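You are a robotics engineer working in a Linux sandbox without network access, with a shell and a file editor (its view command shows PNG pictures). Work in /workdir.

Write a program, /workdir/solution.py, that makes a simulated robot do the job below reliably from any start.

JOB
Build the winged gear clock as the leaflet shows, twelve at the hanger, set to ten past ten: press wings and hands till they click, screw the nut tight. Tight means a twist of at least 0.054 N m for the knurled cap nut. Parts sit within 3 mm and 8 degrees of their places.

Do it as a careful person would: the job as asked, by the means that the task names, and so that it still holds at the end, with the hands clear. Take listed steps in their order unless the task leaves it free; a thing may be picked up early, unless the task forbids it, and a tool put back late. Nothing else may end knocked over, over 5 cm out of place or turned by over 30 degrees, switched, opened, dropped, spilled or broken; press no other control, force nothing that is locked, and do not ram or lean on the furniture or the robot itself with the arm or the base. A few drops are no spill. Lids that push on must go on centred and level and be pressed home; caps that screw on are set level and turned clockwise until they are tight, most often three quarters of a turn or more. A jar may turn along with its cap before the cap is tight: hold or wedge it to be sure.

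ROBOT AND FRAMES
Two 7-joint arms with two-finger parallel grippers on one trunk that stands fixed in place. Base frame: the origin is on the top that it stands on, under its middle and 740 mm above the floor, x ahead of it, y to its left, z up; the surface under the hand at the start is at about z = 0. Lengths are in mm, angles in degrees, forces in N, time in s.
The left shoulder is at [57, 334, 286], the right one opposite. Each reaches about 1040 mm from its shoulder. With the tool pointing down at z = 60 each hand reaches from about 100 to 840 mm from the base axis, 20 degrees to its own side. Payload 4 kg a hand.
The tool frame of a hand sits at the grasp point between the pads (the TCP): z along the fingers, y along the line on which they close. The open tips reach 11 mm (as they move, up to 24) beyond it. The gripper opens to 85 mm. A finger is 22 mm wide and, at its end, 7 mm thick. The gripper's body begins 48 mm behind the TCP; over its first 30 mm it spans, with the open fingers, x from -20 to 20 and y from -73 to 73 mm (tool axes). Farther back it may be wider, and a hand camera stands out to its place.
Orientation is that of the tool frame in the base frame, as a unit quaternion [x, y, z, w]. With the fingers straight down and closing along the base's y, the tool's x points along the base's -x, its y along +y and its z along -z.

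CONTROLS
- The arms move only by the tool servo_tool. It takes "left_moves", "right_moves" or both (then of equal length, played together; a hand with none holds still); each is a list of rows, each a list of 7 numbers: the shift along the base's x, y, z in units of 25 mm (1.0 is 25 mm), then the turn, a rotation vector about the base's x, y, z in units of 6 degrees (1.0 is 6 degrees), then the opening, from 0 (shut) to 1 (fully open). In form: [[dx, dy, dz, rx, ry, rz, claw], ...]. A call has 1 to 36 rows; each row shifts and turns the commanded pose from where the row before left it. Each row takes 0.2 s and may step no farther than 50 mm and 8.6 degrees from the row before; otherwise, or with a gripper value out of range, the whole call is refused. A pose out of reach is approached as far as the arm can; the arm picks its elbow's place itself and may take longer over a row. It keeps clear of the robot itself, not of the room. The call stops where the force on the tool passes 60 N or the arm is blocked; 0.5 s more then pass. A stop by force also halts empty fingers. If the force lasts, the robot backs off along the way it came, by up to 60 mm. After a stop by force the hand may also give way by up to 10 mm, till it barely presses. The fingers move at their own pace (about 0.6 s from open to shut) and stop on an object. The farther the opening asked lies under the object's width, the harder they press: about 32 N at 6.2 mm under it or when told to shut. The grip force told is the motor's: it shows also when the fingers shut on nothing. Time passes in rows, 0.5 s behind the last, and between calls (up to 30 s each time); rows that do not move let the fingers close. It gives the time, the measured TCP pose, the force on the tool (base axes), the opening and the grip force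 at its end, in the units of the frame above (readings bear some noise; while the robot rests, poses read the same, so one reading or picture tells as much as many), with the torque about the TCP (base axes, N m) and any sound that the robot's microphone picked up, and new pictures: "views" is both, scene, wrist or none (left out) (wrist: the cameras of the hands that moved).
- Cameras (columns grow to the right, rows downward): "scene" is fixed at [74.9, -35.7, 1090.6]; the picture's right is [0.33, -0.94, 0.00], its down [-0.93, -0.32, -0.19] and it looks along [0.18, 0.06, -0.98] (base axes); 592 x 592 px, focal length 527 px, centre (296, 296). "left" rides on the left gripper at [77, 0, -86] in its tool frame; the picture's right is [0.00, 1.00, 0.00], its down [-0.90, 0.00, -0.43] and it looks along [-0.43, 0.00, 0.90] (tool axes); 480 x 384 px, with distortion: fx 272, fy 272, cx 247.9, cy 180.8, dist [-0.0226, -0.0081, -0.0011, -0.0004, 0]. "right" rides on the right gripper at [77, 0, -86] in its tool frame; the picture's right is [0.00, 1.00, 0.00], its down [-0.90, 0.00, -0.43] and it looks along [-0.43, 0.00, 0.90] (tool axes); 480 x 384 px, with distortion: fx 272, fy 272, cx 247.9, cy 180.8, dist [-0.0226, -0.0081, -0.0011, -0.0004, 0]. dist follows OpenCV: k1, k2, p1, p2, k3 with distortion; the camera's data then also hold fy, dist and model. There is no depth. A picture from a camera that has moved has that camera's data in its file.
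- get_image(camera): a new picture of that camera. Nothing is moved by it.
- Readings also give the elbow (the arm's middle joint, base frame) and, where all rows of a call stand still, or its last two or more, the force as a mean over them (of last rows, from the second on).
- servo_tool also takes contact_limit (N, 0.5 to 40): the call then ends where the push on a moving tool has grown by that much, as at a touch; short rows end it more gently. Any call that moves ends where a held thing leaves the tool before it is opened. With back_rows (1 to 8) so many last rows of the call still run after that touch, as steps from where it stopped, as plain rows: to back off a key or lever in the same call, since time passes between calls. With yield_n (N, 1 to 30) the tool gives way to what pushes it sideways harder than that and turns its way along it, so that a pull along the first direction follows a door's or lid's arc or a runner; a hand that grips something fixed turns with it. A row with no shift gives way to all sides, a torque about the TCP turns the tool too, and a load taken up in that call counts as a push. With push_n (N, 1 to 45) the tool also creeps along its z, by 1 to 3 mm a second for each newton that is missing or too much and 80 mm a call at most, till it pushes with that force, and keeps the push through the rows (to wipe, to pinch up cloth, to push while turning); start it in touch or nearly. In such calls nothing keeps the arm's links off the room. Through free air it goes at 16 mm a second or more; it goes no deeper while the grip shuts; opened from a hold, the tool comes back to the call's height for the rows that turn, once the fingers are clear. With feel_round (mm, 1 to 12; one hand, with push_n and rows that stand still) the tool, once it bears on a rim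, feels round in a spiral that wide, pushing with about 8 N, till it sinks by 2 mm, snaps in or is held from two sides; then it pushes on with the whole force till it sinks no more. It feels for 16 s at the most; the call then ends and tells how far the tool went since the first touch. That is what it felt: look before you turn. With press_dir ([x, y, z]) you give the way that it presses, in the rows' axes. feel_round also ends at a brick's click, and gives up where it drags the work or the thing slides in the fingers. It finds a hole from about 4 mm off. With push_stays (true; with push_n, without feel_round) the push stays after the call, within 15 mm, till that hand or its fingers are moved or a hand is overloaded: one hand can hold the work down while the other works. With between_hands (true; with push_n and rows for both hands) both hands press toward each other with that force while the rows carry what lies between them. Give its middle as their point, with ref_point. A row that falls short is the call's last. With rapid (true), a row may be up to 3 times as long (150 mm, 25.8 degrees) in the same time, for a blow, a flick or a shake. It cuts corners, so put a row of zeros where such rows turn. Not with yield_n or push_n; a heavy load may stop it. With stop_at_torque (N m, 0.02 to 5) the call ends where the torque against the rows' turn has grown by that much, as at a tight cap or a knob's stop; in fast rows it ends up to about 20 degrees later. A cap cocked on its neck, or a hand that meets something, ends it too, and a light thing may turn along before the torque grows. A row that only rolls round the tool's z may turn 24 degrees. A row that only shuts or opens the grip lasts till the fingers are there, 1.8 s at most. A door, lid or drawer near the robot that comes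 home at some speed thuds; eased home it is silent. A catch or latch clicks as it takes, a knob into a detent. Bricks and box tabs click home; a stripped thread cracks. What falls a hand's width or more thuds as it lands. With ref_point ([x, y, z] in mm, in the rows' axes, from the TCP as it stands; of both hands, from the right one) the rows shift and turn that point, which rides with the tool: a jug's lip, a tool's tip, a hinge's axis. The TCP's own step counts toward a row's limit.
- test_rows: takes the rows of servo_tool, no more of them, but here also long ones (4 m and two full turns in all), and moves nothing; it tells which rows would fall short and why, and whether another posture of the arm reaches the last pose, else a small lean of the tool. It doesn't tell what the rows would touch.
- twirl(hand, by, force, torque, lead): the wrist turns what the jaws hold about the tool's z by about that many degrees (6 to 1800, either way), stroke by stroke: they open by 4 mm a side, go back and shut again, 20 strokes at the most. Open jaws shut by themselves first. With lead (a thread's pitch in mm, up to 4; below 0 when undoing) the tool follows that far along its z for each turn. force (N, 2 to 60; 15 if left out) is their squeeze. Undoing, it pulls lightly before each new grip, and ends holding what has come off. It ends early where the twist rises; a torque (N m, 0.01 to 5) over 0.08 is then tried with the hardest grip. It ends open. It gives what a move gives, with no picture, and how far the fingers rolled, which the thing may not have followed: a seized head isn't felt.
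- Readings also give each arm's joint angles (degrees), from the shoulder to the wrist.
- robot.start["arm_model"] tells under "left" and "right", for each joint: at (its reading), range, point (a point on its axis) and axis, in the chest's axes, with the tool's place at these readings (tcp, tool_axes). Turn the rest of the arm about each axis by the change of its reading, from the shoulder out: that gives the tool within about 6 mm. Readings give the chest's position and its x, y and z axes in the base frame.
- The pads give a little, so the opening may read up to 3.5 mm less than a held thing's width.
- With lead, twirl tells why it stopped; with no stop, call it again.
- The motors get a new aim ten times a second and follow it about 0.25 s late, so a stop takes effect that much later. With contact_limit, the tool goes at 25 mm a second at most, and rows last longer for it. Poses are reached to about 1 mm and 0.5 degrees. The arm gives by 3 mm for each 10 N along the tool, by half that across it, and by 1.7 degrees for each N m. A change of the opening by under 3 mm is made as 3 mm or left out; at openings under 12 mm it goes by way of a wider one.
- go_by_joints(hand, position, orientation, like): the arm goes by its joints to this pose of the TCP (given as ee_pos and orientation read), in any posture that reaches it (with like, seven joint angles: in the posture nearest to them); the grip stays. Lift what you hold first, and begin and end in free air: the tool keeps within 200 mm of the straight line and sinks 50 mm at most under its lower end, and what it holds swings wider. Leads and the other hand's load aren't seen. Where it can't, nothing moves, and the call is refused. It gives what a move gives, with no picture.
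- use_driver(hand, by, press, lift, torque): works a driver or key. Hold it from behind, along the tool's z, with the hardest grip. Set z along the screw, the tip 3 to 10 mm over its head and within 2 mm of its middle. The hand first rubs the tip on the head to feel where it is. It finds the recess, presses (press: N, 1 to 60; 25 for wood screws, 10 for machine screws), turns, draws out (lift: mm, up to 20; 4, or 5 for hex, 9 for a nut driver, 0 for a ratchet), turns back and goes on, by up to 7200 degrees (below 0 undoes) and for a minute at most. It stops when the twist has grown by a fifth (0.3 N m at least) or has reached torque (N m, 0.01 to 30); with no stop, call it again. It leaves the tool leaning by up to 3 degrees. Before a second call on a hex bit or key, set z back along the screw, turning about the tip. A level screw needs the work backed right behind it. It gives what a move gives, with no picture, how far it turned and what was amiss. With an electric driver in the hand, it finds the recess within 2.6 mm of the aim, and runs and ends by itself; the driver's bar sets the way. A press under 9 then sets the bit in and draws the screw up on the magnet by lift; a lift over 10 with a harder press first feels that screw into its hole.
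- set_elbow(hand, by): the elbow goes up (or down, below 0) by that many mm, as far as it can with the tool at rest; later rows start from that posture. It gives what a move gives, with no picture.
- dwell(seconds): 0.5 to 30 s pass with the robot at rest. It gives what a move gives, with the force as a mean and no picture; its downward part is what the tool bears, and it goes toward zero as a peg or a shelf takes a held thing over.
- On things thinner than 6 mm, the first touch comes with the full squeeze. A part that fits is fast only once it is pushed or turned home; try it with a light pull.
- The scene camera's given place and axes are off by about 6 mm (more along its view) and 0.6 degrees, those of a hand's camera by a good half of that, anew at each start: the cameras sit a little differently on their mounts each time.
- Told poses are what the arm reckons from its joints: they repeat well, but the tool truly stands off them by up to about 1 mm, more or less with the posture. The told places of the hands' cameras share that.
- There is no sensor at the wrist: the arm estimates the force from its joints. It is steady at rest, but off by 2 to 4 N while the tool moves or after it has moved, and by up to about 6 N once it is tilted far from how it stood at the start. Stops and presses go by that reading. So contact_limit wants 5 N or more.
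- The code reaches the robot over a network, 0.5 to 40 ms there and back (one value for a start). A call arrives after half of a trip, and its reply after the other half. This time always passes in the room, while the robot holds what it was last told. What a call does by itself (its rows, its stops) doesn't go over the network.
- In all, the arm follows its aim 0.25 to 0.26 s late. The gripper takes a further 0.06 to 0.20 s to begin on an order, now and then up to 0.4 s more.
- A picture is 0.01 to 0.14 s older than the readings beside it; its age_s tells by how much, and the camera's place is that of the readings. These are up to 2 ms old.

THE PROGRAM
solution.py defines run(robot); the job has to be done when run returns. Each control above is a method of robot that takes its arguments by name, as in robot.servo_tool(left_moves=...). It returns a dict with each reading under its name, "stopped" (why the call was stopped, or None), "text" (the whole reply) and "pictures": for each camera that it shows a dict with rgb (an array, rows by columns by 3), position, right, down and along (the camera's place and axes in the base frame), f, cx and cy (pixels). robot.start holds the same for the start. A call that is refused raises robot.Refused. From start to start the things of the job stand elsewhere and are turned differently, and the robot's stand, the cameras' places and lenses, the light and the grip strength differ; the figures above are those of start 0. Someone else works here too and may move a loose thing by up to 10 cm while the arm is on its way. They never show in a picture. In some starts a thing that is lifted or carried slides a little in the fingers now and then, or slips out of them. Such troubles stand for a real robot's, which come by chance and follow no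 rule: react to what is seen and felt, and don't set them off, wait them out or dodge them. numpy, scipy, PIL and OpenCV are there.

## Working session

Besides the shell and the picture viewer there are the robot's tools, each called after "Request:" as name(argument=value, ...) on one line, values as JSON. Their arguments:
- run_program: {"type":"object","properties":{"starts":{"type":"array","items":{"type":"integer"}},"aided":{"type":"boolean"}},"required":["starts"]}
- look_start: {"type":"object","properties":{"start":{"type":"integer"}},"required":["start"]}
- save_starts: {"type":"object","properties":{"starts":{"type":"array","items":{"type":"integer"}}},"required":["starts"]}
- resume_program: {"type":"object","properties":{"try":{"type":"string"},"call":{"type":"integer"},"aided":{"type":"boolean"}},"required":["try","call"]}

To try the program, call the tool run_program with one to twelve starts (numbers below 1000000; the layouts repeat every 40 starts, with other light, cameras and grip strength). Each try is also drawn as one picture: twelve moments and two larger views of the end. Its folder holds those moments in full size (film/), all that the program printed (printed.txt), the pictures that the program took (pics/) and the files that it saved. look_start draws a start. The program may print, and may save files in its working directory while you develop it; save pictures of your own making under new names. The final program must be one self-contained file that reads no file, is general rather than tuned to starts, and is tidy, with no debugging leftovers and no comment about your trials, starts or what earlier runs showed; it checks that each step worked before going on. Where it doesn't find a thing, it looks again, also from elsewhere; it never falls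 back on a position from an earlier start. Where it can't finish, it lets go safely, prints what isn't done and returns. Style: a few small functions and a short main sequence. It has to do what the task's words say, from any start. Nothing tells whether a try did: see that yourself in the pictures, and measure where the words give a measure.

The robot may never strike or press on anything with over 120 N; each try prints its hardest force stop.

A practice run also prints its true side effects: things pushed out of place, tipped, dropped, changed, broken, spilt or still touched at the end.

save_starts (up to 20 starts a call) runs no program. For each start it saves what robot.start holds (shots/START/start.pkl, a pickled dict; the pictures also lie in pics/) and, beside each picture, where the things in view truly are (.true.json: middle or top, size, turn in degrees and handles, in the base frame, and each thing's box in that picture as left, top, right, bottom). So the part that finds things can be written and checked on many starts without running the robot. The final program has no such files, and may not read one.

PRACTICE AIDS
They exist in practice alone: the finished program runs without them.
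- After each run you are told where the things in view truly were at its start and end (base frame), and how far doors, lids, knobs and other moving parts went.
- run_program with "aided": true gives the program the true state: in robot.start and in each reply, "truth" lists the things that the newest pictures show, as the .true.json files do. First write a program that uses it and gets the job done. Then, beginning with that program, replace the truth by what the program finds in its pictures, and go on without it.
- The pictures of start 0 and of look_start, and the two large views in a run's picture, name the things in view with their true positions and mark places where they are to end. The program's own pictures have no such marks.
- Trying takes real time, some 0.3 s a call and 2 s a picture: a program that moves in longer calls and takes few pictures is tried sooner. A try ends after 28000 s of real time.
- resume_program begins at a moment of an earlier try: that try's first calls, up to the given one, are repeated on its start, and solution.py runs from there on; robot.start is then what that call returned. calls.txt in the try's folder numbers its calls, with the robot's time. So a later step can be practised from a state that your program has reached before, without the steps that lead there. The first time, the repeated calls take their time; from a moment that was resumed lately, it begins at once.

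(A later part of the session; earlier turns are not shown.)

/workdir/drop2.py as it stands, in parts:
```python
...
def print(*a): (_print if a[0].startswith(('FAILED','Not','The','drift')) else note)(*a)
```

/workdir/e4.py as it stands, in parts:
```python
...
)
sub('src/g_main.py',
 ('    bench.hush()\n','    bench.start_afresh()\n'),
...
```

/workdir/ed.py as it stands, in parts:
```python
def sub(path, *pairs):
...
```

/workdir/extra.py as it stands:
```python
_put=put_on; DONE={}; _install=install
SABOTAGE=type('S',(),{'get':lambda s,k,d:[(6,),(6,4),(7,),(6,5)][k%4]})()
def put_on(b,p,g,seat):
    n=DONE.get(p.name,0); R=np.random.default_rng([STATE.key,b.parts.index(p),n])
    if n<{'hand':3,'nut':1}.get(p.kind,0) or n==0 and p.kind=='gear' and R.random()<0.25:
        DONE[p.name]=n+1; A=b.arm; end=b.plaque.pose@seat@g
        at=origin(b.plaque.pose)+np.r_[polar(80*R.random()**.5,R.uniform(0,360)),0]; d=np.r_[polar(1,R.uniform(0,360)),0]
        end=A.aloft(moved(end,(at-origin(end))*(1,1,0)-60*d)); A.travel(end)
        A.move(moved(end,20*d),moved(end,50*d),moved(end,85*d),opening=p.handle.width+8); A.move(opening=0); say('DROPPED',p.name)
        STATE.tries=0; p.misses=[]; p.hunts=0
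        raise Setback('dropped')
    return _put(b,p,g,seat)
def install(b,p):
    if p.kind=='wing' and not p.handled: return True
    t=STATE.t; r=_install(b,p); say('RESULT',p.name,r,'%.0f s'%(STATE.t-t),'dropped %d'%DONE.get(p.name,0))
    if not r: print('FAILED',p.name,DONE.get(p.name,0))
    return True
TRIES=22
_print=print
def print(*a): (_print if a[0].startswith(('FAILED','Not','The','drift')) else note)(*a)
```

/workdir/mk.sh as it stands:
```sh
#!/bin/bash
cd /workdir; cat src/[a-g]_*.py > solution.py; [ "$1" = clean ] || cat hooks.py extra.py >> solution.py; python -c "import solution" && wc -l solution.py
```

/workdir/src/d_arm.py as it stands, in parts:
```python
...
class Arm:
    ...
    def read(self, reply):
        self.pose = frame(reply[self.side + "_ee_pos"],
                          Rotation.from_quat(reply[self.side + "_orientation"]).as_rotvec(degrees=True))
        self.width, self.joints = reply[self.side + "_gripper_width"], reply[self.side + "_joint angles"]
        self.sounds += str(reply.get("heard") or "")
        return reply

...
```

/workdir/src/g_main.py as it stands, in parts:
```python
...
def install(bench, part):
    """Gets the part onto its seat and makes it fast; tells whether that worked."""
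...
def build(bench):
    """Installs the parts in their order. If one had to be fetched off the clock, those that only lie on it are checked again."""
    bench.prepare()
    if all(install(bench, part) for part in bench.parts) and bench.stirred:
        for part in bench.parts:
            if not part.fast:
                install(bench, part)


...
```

```bash
cd /workdir && cat src/c_vision.py src/d_arm.py
```

```text
# ---------------------------------------------------------------- seeing

RANDOM = np.random.default_rng(0)
FLAT, FREE = np.array([1, 1, 0, 0, 0, 1]), np.ones(6)


def finger_drop(opening):
    """How far the finger tips reach beyond the tool's point."""
    return np.sqrt(57 ** 2 - (opening / 2 - 6) ** 2) - 32.9


def gripper_boxes(opening, shut):
    """The gripper as boxes (low corner, high corner) in the tool's frame, as it goes from one opening to the other."""
    inner, y, z = shut / 2, opening / 2, finger_drop(shut)
    finger = np.array([[(-11, inner, z - 9), (11, y + 7, z)], [(-11, inner, z - 41), (11, y + 12.5, z - 9)],
                       [(-17, inner, z - 55), (17, y + 34, z - 39)], [(-20, inner, -60), (20, max(y + 34, 60), z - 55)]])
    return np.vstack([finger, np.sort(finger * [1, -1, 1], 1), [[(-22, -73, -78), (22, 73, -48)]]])


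def ramp(values, low, high):
    return np.clip((values - low) / (high - low), 0, 1)


def colour_maps(rgb):
    """For each of the parts' colours, how much every pixel's neighbourhood has of it."""
    red, green, blue = cv2.split(cv2.GaussianBlur(np.log(rgb + np.float32(4)), (0, 0), 0.7))
    warm, leafy, light = red - blue, green - (red + blue) / 2, (red + green + blue) / 3
    shade = cv2.morphologyEx(light, cv2.MORPH_CLOSE, np.ones((55, 55))) - light
    neutral = ramp(np.abs(leafy), 0.16, 0.1)
    maps = {"green": ramp(leafy - 0.3 * warm, 0.18, 0.3), "red": ramp(0.25 * warm - leafy, 0.08, 0.15),
            "gold": ramp(leafy + 0.2 * warm, 0.14, 0.24) * ramp(leafy, 0.05, 0.12) * ramp(warm, 0.15, 0.35),
            "dark": neutral * ramp(warm - 0.4 * (shade - 0.8).clip(0), 0.45, 0.25) * ramp(shade, 0.2, 0.5),
            "grey": neutral * ramp(warm, 0.35, 0.2) * ramp(shade, 0.9, 0.6)}
    return {name: cv2.dilate(share, np.ones((5, 5))) for name, share in maps.items()}


def edge_fields(rgb):
    """The direction of the edges (as cosine and sine of its double), at three degrees of blur."""
    light = cv2.GaussianBlur(np.sqrt(rgb + np.float32(12)), (0, 0), 0.6)
    light += 1.5 * cv2.GaussianBlur(light - light.mean(2, keepdims=True), (0, 0), 0.6)
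    across, down = cv2.Scharr(light, -1, 1, 0) / 32, cv2.Scharr(light, -1, 0, 1) / 32
    field = np.dstack([(down ** 2 - across ** 2).sum(2), -2 * (across * down).sum(2)])
    field /= (cv2.dilate(length(field), np.ones((3, 3))) + 0.1)[..., None]
    return field, cv2.GaussianBlur(field, (0, 0), 1.3) * 1.6, cv2.GaussianBlur(field, (0, 0), 3.5) * 3.5


class View:
    """A picture of a hand's camera, without its distortion."""

    def __init__(self, picture, arm):
        self.arm, self.tool = arm, arm.pose
        self.told = frame(picture["position"])
        self.told[:3, :3] = np.transpose([picture["right"], picture["down"], picture["along"]])
        self.lens = np.array([[picture["f"], 0, picture["cx"] - 0.5], [0, picture["fy"], picture["cy"] - 0.5], [0, 0, 1]])
        size = picture["rgb"].shape[1::-1]
        maps = cv2.initUndistortRectifyMap(self.lens, np.array(picture["dist"]), None, self.lens, size, cv2.CV_32FC1)
        self.rgb = cv2.remap(picture["rgb"], *maps, cv2.INTER_CUBIC, borderMode=cv2.BORDER_REPLICATE)
        self.fields, self.colours = edge_fields(self.rgb), colour_maps(self.rgb)
        self.clear = np.zeros(size[::-1], np.float32)
        self.clear[3:-3, 3:-3] = 1
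        for box in gripper_boxes(arm.width, arm.width):
            self.hide(apply(self.tool, list(itertools.product(*box.T))))

    @property
    def pose(self):
        return self.told @ self.arm.mount

    def pixels(self, points):
        rays = apply(inv(self.pose), points) @ self.lens.T
        return np.float32(rays[..., :2] / np.maximum(rays[..., 2:], 5))

    def shows(self, points):
        return cv2.remap(self.clear, self.pixels(points[None]), None, cv2.INTER_NEAREST)[0] > 0

    def hide(self, points):
        hull = cv2.convexHull(self.pixels(points)).round().astype(np.int32)
        cv2.fillConvexPoly(self.clear, hull, 0)
        cv2.polylines(self.clear, [hull], True, 0, 3)

    def without(self, things):
        """The view with those things hidden."""
        view = copy.copy(self)
        view.clear = self.clear.copy()
        for thing in things:
            for patch in thing.patches:
                view.hide(apply(thing.pose, patch))
        return view

    def spots(self, height=12):
        """Where edges run in all directions, as rows of a point at the height and a strength."""
        field = self.fields[0] * cv2.erode(self.clear, np.ones((9, 9)))[..., None]
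        busy = cv2.GaussianBlur(length(field), (0, 0), 5) - length(cv2.GaussianBlur(field, (0, 0), 5))
        rows, columns = np.nonzero((busy == cv2.dilate(busy, np.ones((15, 15)))) & (busy > 0.12))
        rays = np.c_[columns, rows, np.ones(len(rows))] @ (self.pose[:3, :3] @ inv(self.lens)).T
        return np.c_[origin(self.pose) + rays * (height - self.pose[2, 3]) / rays[:, 2:], busy[rows, columns]]

    def agreement(self, edges, poses, blur, colour):
        """For each pose (in the camera's frame): the summed match of the edges in sight, and how many those are.
        In a search by colour, edges that all run one way count less: any straight line would match them."""
        edges = np.float32(edges)
        lens = np.float32(self.lens @ poses[:, :3]).transpose(1, 0, 2)
        x, y, z = lens[..., :3] @ edges[:, :3].T + lens[..., 3:]
        dx, dy, dz = lens[..., :3] @ edges[:, 3:6].T
        x, y = x / np.maximum(z, 5), y / np.maximum(z, 5)
        dx, dy = dx - x * dz, dy - y * dz
        eye = np.float32(-origin(poses)[:, None] @ poses[:, :3, :3])[:, 0]
        one, other = (eye @ n.T > (n * edges[:, :3]).sum(1) for n in (edges[:, 6:9], edges[:, 9:12]))
        weight = ((one ^ other) + (one & other) * edges[:, 12]) * cv2.remap(self.clear, x, y, cv2.INTER_NEAREST)
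        field = cv2.remap(self.fields[blur], x, y, cv2.INTER_LINEAR)
        cosine, sine = np.stack([dx * dx - dy * dy, 2 * dx * dy]) / (dx * dx + dy * dy + 1)
        along = (field[..., 0] * cosine + field[..., 1] * sine) * weight
        if colour:
            along *= cv2.remap(self.colours[colour], x, y, cv2.INTER_NEAREST)
        one_way = np.hypot((along * cosine).sum(1), (along * sine).sum(1)) if colour else 0
        return along.sum(1) - 0.5 * one_way, weight.sum(1)


def match(edges, poses, views, blur=0, colour=None, mounts=np.eye(4)):
    """How well each pose lays the edges on those of the pictures: about 0 by chance, 1 at best."""
    local = [inv(view.pose @ mounts) @ poses for view in views]
    scores = []
    for some in np.array_split(np.arange(len(poses)), len(poses) * len(edges) // 60000 + 1):
        sums = sum(np.array(view.agreement(edges, seen[some], blur, colour)) for view, seen in zip(views, local))
        scores.append(sums[0] / (sums[1] + 0.15 * len(edges)))
    return np.concatenate(scores)


def climb(score, spread, rounds=16, count=96):
    """The numbers near zero with the best score, by a cloud of trials that follows the best of them."""
    mean, cover = np.zeros(len(spread)), np.diag(np.square(spread) + 1e-12)
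    for _ in range(rounds):
        trials = mean + RANDOM.normal(size=(count, len(mean))) @ np.linalg.cholesky(cover).T
        best = trials[np.argsort(-score(trials))[:count // 6]]
        cover = 0.5 * cover + 0.5 * (best - mean).T @ (best - mean) / len(best)
        mean = best.mean(0)
    return mean


def nudged(thing, poses, steps):
    """The poses shifted, and turned about the thing's middle, by steps in mm at its rim."""
    middle = apply(poses, [thing.middle])[..., 0, :]
    return frame(middle + steps[..., :3], steps[..., 3:] * 57 / thing.size) @ moved(poses, -middle)


def search(thing, views, seeds, spread, blur=1, colour=None, doubt=lambda poses: 0):
    """The best pose that grows from the seeds, and its score; doubt takes points off for unlikely poses."""
    def score(poses, blur=0, stride=1):
        return match(thing.edges[::stride], poses, views, blur, colour) - doubt(poses)

    poses = seeds[np.argsort(-score(seeds, blur, 3))]
    for keep, share, most in (160, 1, 2), (100, 0.8, 2), (60, 0.6, 1), (30, 0.5, 1), (12, 0.35, 0), (6, 0.25, 0):
        steps = RANDOM.normal(size=(len(poses[:keep]), 40, 6)) * spread * share
        steps[:, 0] = 0
        trials = nudged(thing, poses[:keep, None], steps)
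        scores = score(trials.reshape(-1, 4, 4), min(blur, most)).reshape(-1, 40)
        poses = trials[np.arange(len(scores)), scores.argmax(1)][np.argsort(-scores.max(1))]
    poses = np.array([nudged(thing, pose, climb(lambda steps: score(nudged(thing, pose, steps)), spread * 0.25))
                      for pose in poses[:3]])
    scores = score(poses)
    return poses[scores.argmax()], scores.max()


def strewn(low, high, count):
    """Level poses spread evenly between two corners (x, y, z, yaw)."""
    values = RANDOM.uniform(low, high, (count, 4))
    return frame(values[:, :3], values[:, 3:] * UP)


def resting_poses(part, spot, relief, scatter, tilts, count=16000):
    """Ways in which a part may lie about the spot, at a tilt in that range; often just flat, on its side or upside down."""
    tilt, (yaw, way) = RANDOM.uniform(*tilts, count).clip(0, 180), RANDOM.uniform(0, 360, (2, count))
    on_side = np.abs(tilt - 90) < 12
    way = np.where(on_side & (tilt > 85), way // 180 * 180, way)
    poses = spin(yaw) @ spin(np.where(on_side, 90, tilt), 1) @ spin(way)
    anchor = part.middle * np.c_[RANDOM.uniform(-0.6, 1.6, (count, 1)).clip(0).repeat(2, 1), np.ones(count)]
    poses = moved(poses, spot + RANDOM.normal(size=(count, 3)) * scatter - apply(poses, anchor[:, None])[:, 0])
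    return moved(poses, -relief.gap(apply(poses, part.corners)).min(1)[:, None] * UP)


def unrest(part, poses, relief):
    """Points off for a part that would float, sink into what it lies on, or lean."""
    corners, tilt = apply(poses, part.corners), tilt_of(poses)
    gaps, depths = relief.gap(corners), relief.cores[relief.cells(corners)] - corners[..., 2]
    floating, sunk = gaps.min(1), np.partition(depths, -4, axis=1)[:, -4]
    level, leaning = np.ptp(corners[..., 2] - gaps, axis=1) < 1, ramp(np.abs(wrap(tilt, 90)), 0, 6)
    return (0.06 * ramp(floating, 1, 8) + 0.12 * ramp(sunk, 1, 7) + 0.02 * np.maximum(leaning, tilt > 105)
            + np.where(tilt > 45, 0.1 * ramp(tilt, 123, 118), 0.04) * level * leaning)


def calibrate(arm, plaque, views):
    """Finds how the camera sits on the hand, from the plaque as it shows from several sides."""
    def poses(steps):
        return plaque.pose @ frame(steps[..., :3] * [1, 1, 0], steps[..., :3] * [0, 0, 0.6])

    def mounts(steps):
        return frame(steps[..., 3:6] + 200 * UP, steps[..., 6:] * 0.2) @ frame(-200 * UP)

    for blur, spread in (2, 3), (1, 1.5), (0, 1):
        steps = climb(lambda steps: match(plaque.edges, poses(steps), views, blur, mounts=mounts(steps))
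                      - 0.03 * length(turn_of(arm.mount @ mounts(steps))) ** 2, [spread] * 9, 40, 144)
        plaque.pose, arm.mount = poses(steps), arm.mount @ mounts(steps)


def track_plaque(plaque, views):
    """The plaque's pose and its score, from as much of it as is in sight, where it is thought not to have moved much."""
    def doubt(poses):
        change = inv(plaque.pose) @ poses
        return 0.02 * np.log1p(poses[:, 2, 3] ** 2) + 0.01 * np.log1p((length(origin(change)) ** 2 + yaw_of(change) ** 2) / 2)

    seen = np.any([view.shows(apply(plaque.pose, plaque.edges[:, :3])) for view in views], 0)
    if seen.sum() < 30:
        return plaque.pose, 0
    steps = RANDOM.standard_cauchy((1500, 3)).clip(-6, 6)
    return search(Thing("plaque", plaque.edges[seen]), views, plaque.pose @ frame(steps * (2, 2, 0), steps * (0, 0, 2)),
                  FLAT * 1.5 + (0, 0, 1, 0, 0, 0), 1, doubt=doubt)


def find_plaque(plaque, views, low, high):
    """The plaque's pose and its score, anywhere between the two corners."""
    pose, _ = search(plaque, views, strewn((*low, 0, 0), (*high, 0, 360), 40000), FLAT * 4, 2)
    return search(plaque, views, pose @ spin(np.arange(0, 360, 3)), FLAT * 3, 2)


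def read_numerals(ring, pose, views):
    """The ring's pose, turned so that the model's strokes lie on the darkest print."""
    turned, ink, seen = pose @ spin(np.arange(0, 360, 0.5)), 0, 1
    for view in views:
        pixels = view.pixels(apply(turned, ring.points[np.abs(length(ring.points[:, :2]) - ring.band) < 7]))
        light = np.log(view.rgb.mean(2, dtype=np.float32) + 4)
        ink += cv2.remap(cv2.morphologyEx(light, cv2.MORPH_BLACKHAT, np.ones((9, 9))) * view.clear, pixels, None, 1).sum(1)
        seen += cv2.remap(view.clear, pixels, None, 1).sum(1)
    return turned[np.argmax(ink / seen)]


def is_whole(part, pose, views):
    """Whether both the hub and the rest of the part show at the pose."""
    return all(match(part.edges[some], pose[None], views, 0, part.colour)[0] > 0.1
               for some in (part.in_hub, ~part.in_hub) if some.any())


def fit_lying(part, views, spot, support):
    """The pose of a small part that lies about the spot, and its score. One that was handled may lie any way up."""
    def fit(seeds):
        return search(part, views, seeds, FREE * 1.5, 1, part.colour, lambda poses: unrest(part, poses, support))

    fits = [fit(part.pose[None])] if part.handled and part.pose is not None else []
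    for tilts in [(-55, 40), (40, 120), (120, 190)][:3 if part.handled else 1]:
        fits.append(fit(resting_poses(part, spot, support, RANDOM.uniform(2, 14, (16000, 1)), tilts)))
        if fits[-1][1] > 0.08:
            fits.append(fit(resting_poses(part, apply(fits[-1][0], [part.middle])[0], support, 3, tilts)))
    return max(fits, key=lambda fit: fit[1])


def fit_ring(ring, views, seeds):
    pose, _ = search(ring, views, seeds, FLAT * 2 + 1.5, 2)
    return search(ring, views, read_numerals(ring, pose, views)[None], FREE, 0)


def fit_held(part, grasp, view):
    """The grasp as it truly is, since a part may slide, tip or turn between the pads, and its score."""
    hub = np.r_[unit(origin(grasp)[:2]) * part.band, part.hub.height / 2]
    expected = inv(grasp) @ frame(hub)
    sight = unit(origin(expected) - origin(inv(view.tool) @ view.pose))

    def doubt(poses):
        change = inv(view.tool) @ poses @ frame(hub) - expected
        return 0.015 * np.log1p(np.c_[origin(change) / (1.5, 1, 2), change[:, :3, 2] / (0.06, 0.02, 0.07),
                                      length(change[:, :3, 0]) / 0.15] ** 2).sum(1) + 0.015 * np.abs(origin(change) @ sight)

    slips = RANDOM.standard_t(3, (6000, 6)) * (1.2, 0.5, 1.5, 0.5, 3, 1 if part.band else 6)
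    seeds = frame(origin(expected) + slips[:, :3], slips[:, 3:] * (1, 1, 0)) @ moved(expected, -origin(expected))
    pose, score = search(part, [view], view.tool @ seeds @ spin(slips[:, 5]) @ frame(-hub), FREE * 0.8, 1, doubt=doubt)
    return inv(pose) @ view.tool, score


# ---------------------------------------------------------------- arms

UPPER_ARM, FOREARM, HAND, JAWS = 420.8, 314.4, 309.5, 85.0
CARRY_CLEARANCE, SWING_HEIGHT = 80, 140
FINGER_TIPS = combinations((-11, 11), (-50, 50), 24).T
CAMERA = frame((77, 0, -86), (0, -25.5, 0)) @ spin(90)


def wrist_of(pose):
    return origin(pose) - HAND * pose[..., :3, 2]


class Setback(Exception):
    """A step did not work; it may be tried again."""


class Arm:
    """One arm, kept in the posture with the elbow up, so that it stays off the walls."""

    def __init__(self, robot, side):
        self.robot, self.side = robot, side
        self.sign = 1 if side == "left" else -1
        self.shoulder = np.add(robot.start["chest position"], robot.start["arm_model"][side]["point"][0]) + 128.3 * UP
        self.mount = np.eye(4)
        self.opening, self.sounds, self.load, self.shunned = JAWS, "", FINGER_TIPS, []
        self.read(robot.start)
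        self.aim = self.pose
        self.park = self.outward(0, 330, 480) if side == "left" else self.outward(-70, 300, 400)

    def read(self, reply):
        self.pose = frame(reply[self.side + "_ee_pos"],
                          Rotation.from_quat(reply[self.side + "_orientation"]).as_rotvec(degrees=True))
        self.width, self.joints = reply[self.side + "_gripper_width"], reply[self.side + "_joint angles"]
        self.sounds += str(reply.get("heard") or "")
        return reply

    @property
    def holding(self):
        return self.load is not FINGER_TIPS

    def view(self):
        reply = self.robot.get_image(camera=self.side)
        self.sounds += str(reply.get("heard") or "")
        return View(reply["pictures"][self.side], self)

    def posture(self, pose):
        """The joint angles, near enough, that bring the tool to the pose, and the wrist's distance."""
        wrist = wrist_of(pose) - self.shoulder
        span, bearing = length(wrist), np.degrees(np.arctan2(wrist[..., 1], wrist[..., 0]))

        def corner(a, b, c):
            return np.degrees(np.arccos(np.clip((a * a + b * b - c * c) / (2 * a * b), -1, 1)))

        lift = np.degrees(np.arccos(wrist[..., 2] / span)) - corner(UPPER_ARM, span, FOREARM)
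        elbow = 180 - corner(UPPER_ARM, FOREARM, span)
        local = spin(-bearing) @ pose
        bend = np.degrees(np.arctan2(local[..., 0, 2], local[..., 2, 2])) % 360 - lift - elbow
        roll = 180 - yaw_of(local @ DOWN) % 360
        return np.stack([-self.sign * bearing, lift, 0 * lift, elbow, 0 * lift, bend, self.sign * roll], -1), span

    def strain(self, pose):
        """How awkward the pose is for the arm; infinite where it is out of reach."""
        joints, span = self.posture(pose)
        bearing = np.radians(-self.sign * joints[..., 0])
        aside = np.degrees(np.abs(pose[..., 1, 2] * np.cos(bearing) - pose[..., 0, 2] * np.sin(bearing)))
        bend, roll = np.abs(joints[..., 5]), np.abs(joints[..., 6]) + aside * 30 / (np.abs(joints[..., 5]) + 20)
        fine = (span > 254) & (span < 722) & (bend < 110) & (roll < 155) & (np.abs(joints[..., 0]) < 115)
        return np.where(fine, (roll / 155) ** 4 + (aside / 30) ** 2 + np.exp((254 - span) / 15)
                        + np.exp((span - 722) / 25), np.inf)

    def rows(self, poses):
        """Rows that lead from the present aim through the poses."""
        rows, last = [], self.aim
        for pose in poses:
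            shift, turn = origin(pose) - origin(last), turn_of(pose @ inv(last))
            count = int(max(length(shift) / 45, length(turn) / 8.4)) + 1
            rows += [np.r_[shift / count / 25, turn / count / 6, self.opening / JAWS].tolist()] * count
            last = pose
        return rows

    def move(self, *poses, opening=None, **options):
        """Leads the tool through the poses; tells whether nothing stopped it."""
        self.opening = self.opening if opening is None else float(np.clip(opening, 0, JAWS))
        rows = self.rows(poses or [self.aim])
        self.aim = poses[-1] if poses else self.aim
        for start in range(0, len(rows), 36):
            reply = self.read(self.robot.servo_tool(**{self.side + "_moves": rows[start:start + 36]}, **options))
            if reply["stopped"] or "push_n" in options:
                self.aim = self.pose
                break
        return not reply["stopped"]

    def rise(self, by):
        return self.move(moved(self.aim, by * UP))

    def reach(self, goal, opening=None):
        """Moves straight to the goal through free air, and makes sure that it gets there."""
        for _ in range(3):
            if not self.move(goal, goal, opening=opening):
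                break
            if length(origin(self.pose) - origin(goal)) < 2.5 and length(turn_of(self.pose @ inv(goal))) < 2:
                return
            self.aim = self.pose
        raise Setback("the arm stopped on its way")

    def feel(self, goal, limit=6):
        """Moves straight to the goal, but stops at a touch; returns how far short of the goal that was."""
        way = unit(origin(goal) - origin(self.aim))
        if self.move(goal, contact_limit=limit):
            return 0
        short = (origin(goal) - origin(self.pose)) @ way
        self.aim = moved(goal, -short * way)
        return short

    def push(self, force):
        self.move(*[self.aim] * 6, push_n=force, press_dir=[0, 0, -1])

    def swing(self, goal):
        """Goes by the joints to the goal, in the elbow-up posture."""
        self.read(self.robot.go_by_joints(hand=self.side, position=origin(goal).tolist(),
                                          orientation=Rotation.from_matrix(goal[:3, :3]).as_quat().tolist(),
                                          like=self.posture(goal)[0].tolist()))
        self.aim = self.pose
        if length(origin(self.pose) - origin(goal)) > 10:
            raise Setback("the arm stopped on its way")

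    def route(self, start, goal, stride):
        """Poses on the straight way to the goal, bent round the shoulder, that unwind the wrist evenly."""
        ends = start, goal
        rolls = [self.sign * self.posture(pose)[0][6] for pose in ends]
        leans = [lean_of(pose @ DOWN) for pose in ends]
        count = int(max(length(origin(goal) - origin(start)), 2 * abs(rolls[1] - rolls[0])) / stride) + 1
        poses = []
        for share in np.arange(1, count) / count:
            def between(a, b):
                return a + share * (b - a)

            pose = frame(between(*map(origin, ends)), between(*leans))
            wrist = origin(pose) + HAND * pose[:3, 2] - self.shoulder
            out = np.sqrt(max(0, 258 ** 2 - wrist[2] ** 2)) - length(wrist[:2])
            pose = moved(pose, unit(wrist * [1, 1, 0]) * max(0, out))
            poses.append(pose @ spin(np.degrees(np.arctan2(wrist[1], wrist[0])) + 180 - between(*rolls)) @ DOWN)
        return poses + [goal]

    def aloft(self, pose):
        """The pose, raised till the fingers and what they hold pass over everything."""
        lack = CARRY_CLEARANCE - apply(pose, self.load)[:, 2].min() if self.holding else SWING_HEIGHT - pose[2, 3]
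        return moved(pose, max(0, lack) * UP)

    def travel(self, goal, opening=None):
        """Up, across, and down to the goal. A load goes straight and low. The empty hand goes by the joints,
        and shuns a place that it could not get to."""
        start, over = self.aloft(self.aim), self.aloft(goal)
        if self.holding:
            if not self.move(start, start, *map(self.aloft, self.route(start, over, 130))):
                raise Setback("the arm stopped on its way")
            if abs(self.joints[2]) > 20:
                self.read(self.robot.set_elbow(hand=self.side, by=150))
            return self.reach(goal, opening)
        try:
            if start[2, 3] > self.aim[2, 3] + 3:
                self.move(start)
            for pose in self.route(start, over, 350):
                self.swing(self.aloft(pose))
            self.reach(goal, opening)
        except (Setback, self.robot.Refused) as setback:
            self.shunned.append(wrist_of(goal))
            raise Setback(setback) from None

    def twirl(self, by, torque):
        """Screws on what lies between the fingers; tells whether the twist rose to the torque."""
        reply = self.read(self.robot.twirl(hand=self.side, by=by, force=15, torque=torque, lead=0.8))
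        self.aim, self.opening = self.pose, self.width
        return "rose" in str(reply["stopped"])

    def outward(self, bearing, reach, height):
        """The pose with the fingers down and the wrist unwound, at a bearing from the shoulder."""
        return frame(np.r_[self.shoulder[:2] + polar(reach, bearing), height]) @ spin(bearing + 180) @ DOWN
```

```bash
cd /workdir && cat src/e_plan.py src/f_bench.py
```

```text
# ---------------------------------------------------------------- choosing poses

CAMERA_AND_WRIST = np.array([[(20, -25, -130), (105, 25, -68)], [(-45, -45, -360), (45, 45, -78)]])
PLAY = 10


def skin(boxes, margin):
    """Points on the boxes, grown by the margin, and by more the farther they are from the finger tips."""
    clouds = []
    for low, high in boxes:
        back = (boxes[0, 1, 2] - high[2]) / 20
        grow = margin * np.array([1 + back, 1 + back, back])
        low, high = low - grow, high + grow
        points = combinations(*(np.linspace(a, b, int(7 * (b - a) / max(high - low)) + 2) for a, b in zip(low, high))).T
        clouds.append(points[((points == low) | (points == high)).any(1)])
    return np.float32(np.vstack(clouds))


class Room:
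    """The room that a hand needs while its fingers go from one opening to the other."""

    def __init__(self, opening, shut):
        boxes = np.vstack([gripper_boxes(opening, shut), CAMERA_AND_WRIST])
        self.tips = combinations((-12, 12), (-opening / 2 - 8, opening / 2 + 8), finger_drop(shut)).T
        self.tight, self.wide = skin(boxes, 1.2), skin(boxes, 3.5)

    def crowding(self, poses, relief):
        """A cost for coming near to things; infinite where the hand would touch one."""
        tight, wide = (relief.gap(apply(np.float32(poses), cloud)).min(-1) for cloud in (self.tight, self.wide))
        return np.where(tight > 1, 0.5 * (2.2 - tight).clip(0) + 0.7 * (wide < 0), np.inf)


def cheapest(rough, rest):
    """The least of the rough costs plus the rest, which takes long to work out, and its index."""
    order, best = np.argsort(rough)[:np.isfinite(rough).sum()], (np.inf, 0)
    for start in range(0, min(len(order), 12000), 100):
        some = order[start:start + 100]
        if rough[some[0]] + 0.2 > best[0]:
            break
        best = min(best, *zip(rough[some] + rest(some), some))
    return best


def lean_in(grasps):
    """By how much the tool is turned from the part's axis, about the line on which the fingers close."""
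    return np.degrees(np.arctan2(grasps[..., 2, 0], 1e-6 - grasps[..., 2, 2]))


@functools.cache
def list_grasps(part, handle):
    """Tool poses in the part's frame that pinch its handle and clear the rest of it, and a cost for each."""
    drop = finger_drop(handle.width)
    leans = np.array([0, 8, 16, 24, 36, 50, 65, 80, 95, 105, 115, 125, 135, 145, 170])
    lean, shift, depth = combinations(np.r_[leans, -leans[1:]], (0, 4, -4, 6, -6, 8, -8, 11, -11), np.arange(-2, 7.5))
    pinches = spin(lean, 1) @ DOWN @ frame(np.c_[shift, 0 * shift, depth - drop])
    line = apply(inv(pinches), np.outer(np.arange(0.25, handle.height, 0.5) - handle.height / 2, UP))
    held = ((np.abs(line[..., 0]) < 10) & (line[..., 2] < drop - 1)).sum(1) / 2
    costs = 7 / (held + 0.1) + np.abs(shift) / 12 + (handle is not part.hub) * (7 - depth) / 2
    grasps = (handle.frames[:, None] @ pinches[held > 2]).reshape(-1, 4, 4)
    costs = np.add.outer(handle.costs, costs[held > 2]).ravel()
    fingers, gaps = skin(gripper_boxes(handle.width + PLAY, handle.width + 2), 1), -np.inf
    radii, (inner, outer) = length(part.points[:, :2]), handle.keep_off
    for held_up in frame((400, 0, 300), [(0, 0, 0), (180, 0, 0)]):
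        own = Relief([apply(held_up, part.points[(radii > inner) & (radii < outer)])])
        gaps = np.maximum(gaps, np.concatenate([own.gap(apply(np.float32(held_up @ some), fingers[fingers[:, 2] > 10])).min(1)
                                                for some in np.array_split(grasps, 50)]))
    return grasps[gaps > 1], (costs + 0.5 * (2.2 - gaps).clip(0))[gaps > 1]


def seat_poses(plaque, part, grasps):
    """Tool poses that put the part on its seat, for each grasp, and their costs."""
    lean = np.abs(lean_in(grasps))
    allowed = (lean < 5) & (length(origin(grasps)[:, :2]) < 3.5) if part.kind == "nut" else lean < 30
    seats = plaque.pose @ part.seat @ spin(np.arange(part.symmetry) * 360 / part.symmetry)
    return seats[:, None] @ grasps, np.where(allowed & (part.handle is part.hub), lean / 15, np.inf)


def stand_poses(spots, part, grasps):
    """Tool poses that set the part down on the spots, as upright as the tool may lean, and their costs.
    If the part has toppled back before, the tool leans farther, though its camera then keeps it a little off the ground."""
    more = 8.5 * (part.flips % 3)
    tools = spin(lean_in(grasps).clip(-60 if part.kind == "wing" else -41 - more, 64), 1) @ DOWN
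    poses, drop = tools @ inv(grasps), finger_drop(part.handle.width)
    lowest = apply(poses, part.corners)[..., 2].min(1)
    floor = np.minimum(lowest, apply(tools, [(-13, 0, drop), (13, 0, drop), (112, 0, -62)])[..., 2].min(1) - 1.6)
    tools = moved(tools, -np.c_[apply(poses, [part.middle])[:, 0, :2], floor])
    places = frame(spots)[:, None] @ spin(np.arange(0, 360, 45))
    costs = (tilt_of(poses) / 25) ** 2 + (6 + more) * (tilt_of(poses) > 77 - more) + (lowest - floor) / 4
    return places.reshape(-1, 1, 4, 4) @ tools, costs


# ---------------------------------------------------------------- the bench

class Bench:
    """The arms, what they have seen of the things before them, and where they can go."""

    def __init__(self, robot):
        self.robot, self.arms = robot, [Arm(robot, "left"), Arm(robot, "right")]
        self.arm, self.stirred = self.arms[0], False
        self.parts = make_parts()
        self.ring = next(part for part in self.parts if part.kind == "ring")
        self.plaque, self.leaflet, self.boards = make_plaque(self.parts), make_leaflet(), [make_board(), make_board()]

    def things(self, *but):
        return [thing for thing in (self.plaque, self.leaflet, *self.boards, *self.parts)
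                if thing.pose is not None and thing not in but]

    def loose(self):
        return [part for part in self.parts if not part.seated]

    def missing(self):
        return [part for part in self.parts if part.pose is None]

    def relief(self, *but):
        disc = grid(70, 70, 2)[length(grid(70, 70, 2)) < 70]
        robot = [raised(disc + at, 500) for at in [(0, 0)] + [arm.shoulder[:2] for arm in self.arms]]
        return Relief([apply(thing.pose, thing.top) for thing in self.things(*but)] + robot)

    def other(self, arm):
        return self.arms[arm is self.arms[0]]

    def use(self, arm):
        """Makes way for the arm."""
        other, self.arm = self.other(arm), arm
        if length(origin(other.aim) - origin(other.park)) > 10:
            other.travel(other.park)
        return arm

    def start_afresh(self):
        for arm in self.arms:
            arm.sounds, arm.shunned = "", []

    def clicked(self):
        return any("snap" in arm.sounds for arm in self.arms)

    def let_go(self, part):
        """Lowers what the hand still holds till it touches, opens the hand and lifts it clear."""
        arm = self.arm
        arm.aim = arm.pose
        if arm.holding and arm.width > 5:
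            arm.feel(moved(arm.aim, -apply(arm.aim, arm.load)[:, 2].min() * UP))
        arm.move(opening=max(arm.width, part.handle.width + PLAY))
        arm.load = FINGER_TIPS
        arm.move(arm.aloft(arm.aim))

    def stand_back(self):
        for arm in self.arm, self.other(self.arm):
            with contextlib.suppress(Setback, self.robot.Refused):
                arm.travel(arm.park)

    def awkwardness(self, arm, poses):
        """A cost for tool poses that strain the arm, slant, or come near the other hand or the wall."""
        wrist = wrist_of(poses)
        wall = max(self.arms[0].shoulder[1] + 95, *(board.pose[1, 3] + 260 for board in self.boards))
        cost = arm.strain(poses) + (tilt_of(poses @ DOWN) / 30) ** 2
        cost += (np.maximum(wrist[..., 1] + 50, poses[..., 1, 3] + 100) - wall).clip(0) / 8
        for place, radius in [(origin(self.other(arm).park), 170)] + [(place, 50) for place in arm.shunned]:
            cost = np.where(length((wrist - place)[..., :2]) > radius, cost, np.inf)
        return cost

    def hindrance(self, arm, poses, room, relief):
        """A cost for tool poses near things; infinite where the way up from them is out of reach."""
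        way_up = moved(poses, np.multiply.outer(np.outer((0.5, 1), (SWING_HEIGHT - poses[:, 2, 3]).clip(0)), UP))
        return np.where(np.isfinite(arm.strain(way_up)).all(0), room.crowding(poses, relief), np.inf)

    def best_pose(self, poses, costs, room, arms=None, but=()):
        """The arm, and the one of the tool poses, that cost least."""
        relief, choices = self.relief(*but), []
        for arm in arms or self.arms:
            rough = costs + self.awkwardness(arm, poses) + 0.5 * (arm is not self.arm) + RANDOM.uniform(0, 0.1, len(poses))
            choices.append((*cheapest(rough, lambda some: self.hindrance(arm, poses[some], room, relief)), arm))
        cost, index, arm = min(choices, key=first)
        if cost == np.inf:
            raise Setback("the place is out of reach")
        return self.use(arm), poses[index]

    # ------------------------------------------------------------ looking

    def look(self, target, distance, count=2, arm=None, along=None):
        """Views of the target by one arm, each from another side; the first looks along that direction, if it can."""
        yaw, pitch, roll, farther = combinations(range(0, 360, 15), (0, 12, -12, 24, -24), (0, 15, -15, 28, -28), (1, 1.2, 1.5))
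        poses = spin(yaw) @ spin(pitch, 1) @ spin(roll, 0) @ DOWN
        sights = (poses @ CAMERA)[:, :3, 2]
        poses = moved(poses, target - (distance * farther)[:, None] * sights - origin(poses @ CAMERA))
        costs = (np.abs(pitch) + np.abs(roll)) / 20 + 6 * (farther - 1) + 20 * (poses[:, 2, 3] < 70)
        wish, views = 0 if along is None else 6 * (1 - sights @ along), []
        for _ in range(count + 4):
            with contextlib.suppress(Setback):
                chosen, pose = self.best_pose(poses, costs + wish, Room(JAWS + 20, JAWS - 20), arm and [arm])
                chosen.travel(pose, None if chosen.holding else JAWS)
                views.append(chosen.view())
                arm, costs, wish = chosen, costs + 10 * ramp(sights @ views[-1].pose[:3, 2], 0.87, 0.95), 0
            if len(views) == count:
                return views
        raise Setback("the camera can't get there")

    def prepare(self):
        """Brings the arms into their posture, adjusts the cameras and finds all things."""
        for arm in self.arms:
            arm.move(moved(arm.aim, (min(0, 380 - arm.aim[0, 3]), 0, 400 - arm.aim[2, 3])))
        for arm in reversed(self.arms):
            with contextlib.suppress(Setback, self.robot.Refused):
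                arm.swing(arm.park)
        views = self.survey()
        for arm in reversed(self.arms):
            views += self.adjust(arm)
        self.sift(views, [np.zeros(3)])

    def sweep(self, shift):
        """Views of the whole table from high up."""
        views = []
        for arm, (outer, inner) in zip(self.arms, ((330, 40), (-560, -260))):
            for x, y, pitch in (310, outer, 0), (440, outer, 12), (440, inner, 12), (310, inner, 0):
                with contextlib.suppress(Setback):
                    self.use(arm).travel(frame((x, y + shift, 260)) @ spin(180) @ spin(pitch, 1) @ DOWN)
                views.append(arm.view())
        return views

    def survey(self):
        """Finds the plaque, the boards and the leaflet, and returns the views."""
        views = []
        for shift in 0, -80:
            views += self.sweep(shift)
            self.plaque.pose, score = find_plaque(self.plaque, views, (100, -420), (500, 320))
            scores, seeds = [score], strewn((200, -700, 0, 60), (450, 600, 0, 120), 60000)
            for thing in self.boards:
                thing.pose, score = search(thing, views, seeds, FLAT * 4, 2)
                scores, seeds = scores + [score], seeds[length(origin(seeds) - origin(thing.pose)) > 250]
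            seeds = strewn((500, -450, 0, -110), (720, 350, 0, -70), 40000)
            self.leaflet.pose, score = search(self.leaflet, views, seeds, FLAT * 4, 2)
            if min(scores + [score]) > 0.18:
                return views
        raise Setback("the plaque, the boards and the leaflet are not all in sight")

    def adjust(self, arm):
        """Learns how the arm's camera sits, and returns the views that this took."""
        for _ in range(3):
            arm.mount = np.eye(4)
            views = self.look(origin(self.plaque.pose) + 20 * UP, 215, 4, arm)
            self.plaque.pose, _ = find_plaque(self.plaque, views[-2:], *self.around_plaque())
            calibrate(arm, self.plaque, views)
            if min(match(self.plaque.edges, self.plaque.pose[None], [view])[0] for view in views) > 0.35:
                return views
        raise Setback("the camera could not be adjusted")

    def around_plaque(self):
        return origin(self.plaque.pose)[:2] - 130, origin(self.plaque.pose)[:2] + 130

    def see_plaque(self, views):
        """Follows the plaque and what is on it in the views, or else from higher up; tells whether the views showed it."""
        plaque, last = self.plaque, self.plaque.pose
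        plaque.edges = np.vstack([plaque_edges()] + [placed(part.edges[::3], inv(last) @ part.pose) if part.seated else part.socket
                                                     for part in self.parts])
        pose, score = track_plaque(plaque, [view.without(set(self.loose()) - set(self.missing())) for view in views])
        stayed = found = score > 0.2 and length(origin(pose - last)) < 7 and abs(yaw_of(inv(last) @ pose)) < 5
        for distance in 260, 350:
            if not found:
                pose, score = find_plaque(plaque, self.look(origin(last), distance, 2, self.arm), *self.around_plaque())
                found = score > 0.22
        if not found:
            raise Setback("the plaque is not in sight")
        plaque.pose = pose
        for part in self.parts:
            if part.seated:
                part.pose = pose @ inv(last) @ part.pose
        return stayed

    def recognise(self, views, spot):
        """Works out which small parts lie at the spot, and how."""
        support, sightings = self.relief(self.leaflet, *self.loose()), []
        for part in self.loose():
            if part.colour:
                here = part.pose is not None and length((part.place - spot)[:2]) < part.size + 5
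                pose, score = fit_lying(part, views, part.place if here else spot, support)
                part.pose = None if here else part.pose
                score -= 0.05 * sum(length(apply(pose, [part.middle])[0] - miss) < 8 for miss in part.misses)
                if (part.pose is None or score > part.score - 0.05) and is_whole(part, pose, views):
                    sightings.append((score + 0.05 * (part.pose is None), score, part, pose))
        for _, score, part, pose in sorted(sightings, key=first, reverse=True):
            alike = [other for other in self.things(part) if other.colour in (None, "grey", "dark", part.colour)]
            taken = cKDTree(np.vstack([apply(other.pose, other.points) for other in alike]) * (1, 1, 0.5))
            shared = (taken.query(apply(pose, part.points) * (1, 1, 0.5))[0] < 4).mean()
            if score > (0.12 if part.handled else 0.18) + 0.15 * shared ** (1 + part.hunts):
                part.pose, part.score = pose, score

    def see_ring(self, views, low, high):
        views = [view.without(self.things(self.ring)) for view in views]
        pose, score = fit_ring(self.ring, views, strewn((*low, 0, 0), (*high, 20, 360), 16000))
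        self.ring.pose = pose if score > 0.24 else None

    def examine(self, part, arm):
        """Looks closely at where the part was last seen, also from low down if it may have tipped; returns the views."""
        place, tipped = part.place, 45 < tilt_of(part.pose) < 150
        views = self.look(place, 175 if part.colour else 250, 2, arm)
        for way in (1, -1) if part.colour and (tipped or part.handled) else ():
            views += self.look(place, 160, 1, self.arm, unit(way * part.pose[:3, 2 * tipped] - UP))
        if part is self.ring:
            self.see_ring(views, place[:2] - 30, place[:2] + 30)
        else:
            self.recognise(views, place)
        if part.pose is None:
            part.misses.append(place)
        return views

    def visit(self, spot):
        """Takes a close look at the spot, and a second one if a lost part shows there only faintly."""
        lost = [part for part in self.missing() if part.handled]
        with contextlib.suppress(Setback):
            self.recognise(self.look(spot, 175), spot)
            for part in lost:
                if part.pose is not None and part.score < 0.25:
                    self.examine(part, self.arm)

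    def sift(self, views, tried):
        """Visits what the views show besides the known things, until no part is missing."""
        low, high = (100, min(board.pose[1, 3] for board in self.boards) - 220), (600, 700)
        if self.ring.pose is None:
            self.see_ring(views, low, high)
        for _ in range(4 + 2 * len(self.missing())):
            spots = np.vstack([view.without(self.things()).spots() for view in views])
            spots = spots[((spots[:, :2] > low) & (spots[:, :2] < high)).all(1)]
            spots[:, 3] -= 0.1 * ramp(spots[:, 0], 480, 540) + 0.2 * (cKDTree(tried).query(spots[:, :3])[0] < 20)
            if not any(part.colour for part in self.missing()) or spots[:, 3].max(initial=0) < 0.26:
                return
            tried.append(spots[spots[:, 3].argmax(), :3])
            self.visit(tried[-1])

    def rummage(self, part, views, place):
        """Looks for a small part on top of the other things about a place, where it would not stand out."""
        points = np.vstack([apply(thing.pose, thing.points) for thing in self.things(self.leaflet, *self.boards)])
        spots = points[np.unique(points[:, :2] // 35, axis=0, return_index=True)[1]]
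        support, tried = self.relief(self.leaflet, *self.loose()), [np.zeros(3)]
        fits = [fit_lying(part, views, spot, support) for spot in spots if length((spot - place)[:2]) < 130]
        sightings = [(score + 0.04 * is_whole(part, pose, views), apply(pose, [part.middle])[0]) for pose, score in fits]
        for score, spot in sorted(sightings, key=first, reverse=True):
            if part.pose is None and score > 0.11 + 0.06 / (1 + part.hunts) and length(tried - spot).min() > 15 and len(tried) < 4:
                tried.append(spot)
                self.visit(spot)

    def hunt(self, part, near):
        """Looks for a missing part near a place first, and then all over the table. After a vain hunt, fainter signs will do."""
        tried, part.handled = [np.zeros(3)], True
        ys = [board.pose[1, 3] for board in self.boards]
        places = [near, self.plaque.place, *(board.place for board in self.boards)]
        for place in places + list(combinations((230, 430), np.linspace(min(ys) - 80, max(ys) + 80, 5), 0).T):
            with contextlib.suppress(Setback):
                views = self.look(place * (1, 1, 0), 270)
                self.sift(views, tried)
                if part.pose is None and part.colour:
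                    self.rummage(part, views, place)
            if part.pose is not None:
                return True
        part.hunts += 1
        return False

    def misfit(self, part, views):
        """The part's pose in the frame of its seat, or None if it does not show there."""
        seat = self.plaque.pose @ part.seat
        if part is self.ring:
            pose, score = fit_ring(part, views, seat @ strewn((-3, -3, 0, 0), (3, 3, 2, 360), 2000))
        else:
            seeds = seat @ strewn((-2, -2, -5 * (part.kind == "nut"), 0), (2, 2, 3, 360), 8000)
            pose, score = search(part, views, seeds, FREE * 0.7, 1, part.colour)
        return inv(seat) @ pose if score > 0.15 and is_whole(part, pose, views) else None

    # ------------------------------------------------------------ planning

    def free_spots(self, part):
        """A few level, empty spots between the boards; best those that both arms reach."""
        relief, box = self.relief(part), np.ones((2 * int(max(part.size + 8, 32)),) * 2)
        ys = sorted(board.pose[1, 3] for board in self.boards)
        spots = combinations(np.arange(180, 460, 10), np.arange(ys[0], ys[1], 10), 0).T
        high, low = (extreme(relief.heights, box)[relief.cells(spots)] for extreme in (cv2.dilate, cv2.erode))
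        spots[:, 2] = high
        costs = high - low + high / 20 + length(spots - (330, 0, 0)) / 200 + RANDOM.uniform(0, 0.2, len(spots))
        for arm in self.arms:
            costs += 4 * ramp(np.abs(length(spots[:, :2] - arm.shoulder[:2]) - 480), 140, 260)
        chosen = []
        for _ in range(3):
            chosen.append(spots[costs.argmin()])
            costs += 100 * (length(spots - chosen[-1]) < 60)
        return np.array(chosen)

    def best_move(self, part, arm, grasps, costs, to_seat, held=False):
        """The cheapest way to take the part and put it on its seat or on a free spot: cost, grasp and the part's last pose."""
        room, relief = Room(part.handle.width + PLAY, part.handle.width + 2), self.relief(part)

        def rough(poses):
            clear = relief.gap(apply(poses, room.tips)).min(-1) > 1
            return np.where(clear & (poses[..., 2, 2] < -0.4), self.awkwardness(arm, poses), np.inf)

        def rest(some):
            picking = 0 if held else self.hindrance(arm, part.pose @ grasps[some % len(grasps)], room, relief)
            return picking + self.hindrance(arm, ends[some], room, relief)

        if not held:
            costs = costs + rough(part.pose @ grasps) + RANDOM.uniform(0, 0.2, len(grasps))
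            best = np.argsort(costs)[:5000]
            grasps, costs = grasps[best], costs[best]
        if to_seat:
            ends, tolls = seat_poses(self.plaque, part, grasps)
        else:
            ends, tolls = stand_poses(self.free_spots(part), part, grasps)
        totals, ends = (costs + tolls + rough(ends)).ravel(), ends.reshape(-1, 4, 4)
        cost, index = cheapest(totals, rest)
        grasp = grasps[index % len(grasps)]
        return cost, grasp, ends[index] @ inv(grasp)

    def plan(self, part):
        """The arm (None if neither can), the grasp, and the part's pose on the plaque (None if it must be set down first)."""
        best, overturned = (np.inf, None, None, None), tilt_of(part.pose) > 100 and part.kind != "hand"
        for part.handle in reversed(part.handles) if overturned else part.handles:
            for (to_seat, toll), arm in itertools.product(((True, 0), (False, 7)), (self.arm, self.other(self.arm))):
                if best[0] > toll + 2:
                    cost, grasp, end = self.best_move(part, arm, *list_grasps(part, part.handle), to_seat)
                    move = cost + toll + 0.7 * (arm is not self.arm), arm, grasp, inv(self.plaque.pose) @ end if to_seat else None
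                    best = min(best, move, key=first)
            if best[1]:
                break
        return best[1:]
```

```bash
cd /workdir && cat t62.py && cat ed.py && cp -r src src_old10 && python - <<'E'
from ed import sub
sub('src/g_main.py',
('''    """Installs the parts in their order. If one had to be fetched off the clock, those that only lie on it are checked again."""''',
 '''    """Installs the parts in their order. If one had to be fetched off the clock, the upper gears are checked again,
    as those are the ones that a finger may lift off their pins."""'''),
('''            if not part.fast:
                install(bench, part)
''','''            if part.kind == "gear" and part.seat[2, 3] > 22:
                install(bench, part)
'''))
E
tail -25 src/g_main.py
```

```text
from t57 import *
for run,name,sets in (('023_start753','black gear',[(43,44),(43,44,45,46)]),('023_start734','hour hand',[(174,175,176,177),(186,187),(186,187,188,189),(195,196,197,198)]),('023_start740','minute hand',[(292,293,294,295),(278,279,280,281)]),('023_start721','hour hand',[(266,267,268,269),(483,484,485,486),(499,500,501,502)]),
   ('022_start711','minute hand',[(245,246),(255,256,257,258)]),('022_start690','verdigris gear',[(133,140,170,191)]),('022_start695','hour hand',[(312,313,314,315)])):
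    L=load2(run)
    for ns in sets:
        l=L[ns[-1]]; b=bench_at(l); p=next(p for p in b.parts if p.name==name); t=l['T'][NAME.get(name,name)]; p.pose=None; p.handled=True; p.seated=False
        V=[L[n]['view'] for n in ns]; b.recognise(V,np.array(t['centre'])+(3,-3,0))
        if p.pose is None:
            pose,sc=fit_lying(p,V,np.array(t['centre']),b.relief(b.leaflet,*b.loose())); print(run,name,ns,'NOT FOUND %.2f'%sc,is_whole(p,pose,V),perr(p,pose,l['T'])[0],'%.0f/%d'%(tilt_of(pose),t['tilt'])); continue
        a,g,s=b.plan(p)
        print(run,name,ns,'%.2f'%p.score,perr(p,p.pose,l['T'])[0],'%.0f/%d'%(tilt_of(p.pose),t['tilt']),'| plan',a and (a.side,p.handle is p.hub),flush=True)
def sub(path, *pairs):
    s=open(path).read()
    for a,b in pairs:
        if isinstance(a,tuple):
            i=s.index(a[0]); j=s.index(a[1],i+1) if a[1] else len(s); s=s[:i]+b+s[j:]
        else:
            assert s.count(a)==1,(path,a,s.count(a)); s=s.replace(a,b)
    open(path,'w').write(s)
        except (Setback, bench.robot.Refused) as setback:
            print(f"{part.name}: {setback}")
            bench.let_go(part)
    return False


def build(bench):
    """Installs the parts in their order. If one had to be fetched off the clock, the upper gears are checked again,
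    as those are the ones that a finger may lift off their pins."""
    bench.prepare()
    if all(install(bench, part) for part in bench.parts) and bench.stirred:
        for part in bench.parts:
            if part.kind == "gear" and part.seat[2, 3] > 22:
                install(bench, part)


def run(robot):
    bench = Bench(robot)
    try:
        build(bench)
    except (Setback, robot.Refused) as setback:
        print(setback)
    bench.stand_back()
    undone = [part.name for part in bench.parts if not part.done or part.askew]
    print("Not done: " + ", ".join(undone) if undone else "The clock is built.")
```

```bash
cd /workdir && : > extra.py && ./mk.sh && (time timeout 550 python t62.py) 2>&1 | tail -20
```

```text
1623 solution.py
023_start753 black gear (43, 44) NOT FOUND 0.11 False [-0.95 -0.15 -0.16] 132/124
023_start753 black gear (43, 44, 45, 46) 0.15 [-0.42 -0.1   1.39] 128/124 | plan ('left', False)
023_start734 hour hand (174, 175, 176, 177) 0.20 [-0.28 -1.14  7.79] 25/180 | plan None
023_start734 hour hand (186, 187) 0.24 [-0.38 -1.39  8.06] 26/180 | plan None
023_start734 hour hand (186, 187, 188, 189) 0.20 [ 0.2  -1.08  7.23] 27/180 | plan None
023_start734 hour hand (195, 196, 197, 198) 0.19 [ 0.37 -1.15  6.89] 27/180 | plan None
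023_start740 minute hand (292, 293, 294, 295) 0.26 [-0.5   0.72  0.94] 23/24 | plan ('left', False)
023_start740 minute hand (278, 279, 280, 281) 0.25 [-0.16  0.14  0.83] 33/33 | plan ('right', False)
023_start721 hour hand (266, 267, 268, 269) NOT FOUND 0.30 False [ 0.12 -1.28  2.32] 0/177
023_start721 hour hand (483, 484, 485, 486) 0.31 [1.24 1.06 2.11] 1/177 | plan None
023_start721 hour hand (499, 500, 501, 502) 0.30 [1.13 0.2  1.59] 175/177 | plan ('right', False)
022_start711 minute hand (245, 246) 0.23 [0.77 0.71 2.72] 107/108 | plan ('left', False)
022_start711 minute hand (255, 256, 257, 258) 0.22 [0.6  0.36 1.94] 108/108 | plan ('left', False)
022_start690 verdigris gear (133, 140, 170, 191) NOT FOUND 0.15 True [-0.09 -1.24  1.39] 94/94
022_start695 hour hand (312, 313, 314, 315) 0.27 [-0.54  0.46 -0.53] 154/166 | plan None

real	1m57.941s
user	1m57.350s
sys	0m0.804s
```

```bash
cd /workdir && cat src/[a-g]_*.py > /tmp/clean.py && awk 'length>130{print FILENAME":"FNR": "length}' /tmp/clean.py; python -m pyflakes /tmp/clean.py 2>&1 | head; python - <<'E'
import ast,re
s=open('/tmp/clean.py').read()
t=ast.parse(s)
names=[n.name for n in ast.walk(t) if isinstance(n,(ast.FunctionDef,ast.ClassDef))]
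for n in names:
    if len(re.findall(r'\b'+n+r'\b',s))<2: print('unused',n)
for n in set(re.findall(r'\b[A-Z_]{3,}\b',s)):
    if len(re.findall(r'\b'+n+r'\b',s))<2: print('once',n)
for n in set(re.findall(r'self\.(\w+)',s)):
    if len(re.findall(r'\.'+n+r'\b',s))<2: print('attr once',n)
E
```

```text
/tmp/clean.py:252: 136
/tmp/clean.py:1032: 131
/tmp/clean.py:1116: 131
/tmp/clean.py:1221: 132
python3.13: No module named pyflakes
once MORPH_CLOSE
once VII
once XII
once VIII
once MORPH_BLACKHAT
once INTER_CUBIC
once III
once INTER_LINEAR
once BORDER_REPLICATE
attr once sweep
attr once adjust
attr once rows
attr once rummage
attr once survey
```

```bash
cd /workdir && for n in 252 1032 1116 1221; do sed -n ${n}p /tmp/clean.py; done; awk 'length>125' /tmp/clean.py | wc -l; awk 'length>120' /tmp/clean.py | wc -l
```

```text
    dials = [arc(52, 0, 140, (-155, 28), 8), arc(51, 0, 180, (-50, 30), 8), arc(23, at=(50, 68), step=8), arc(25, at=(150, 64), step=8)]
        plaque.edges = np.vstack([plaque_edges()] + [placed(part.edges[::3], inv(last) @ part.pose) if part.seated else part.socket
            if part.pose is None and score > 0.11 + 0.06 / (1 + part.hunts) and length(tried - spot).min() > 15 and len(tried) < 4:
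    """Pushes a part that is hard to take with the shut finger tips: onto its foot if it is on its side, else toward open ground."""
17
40
```

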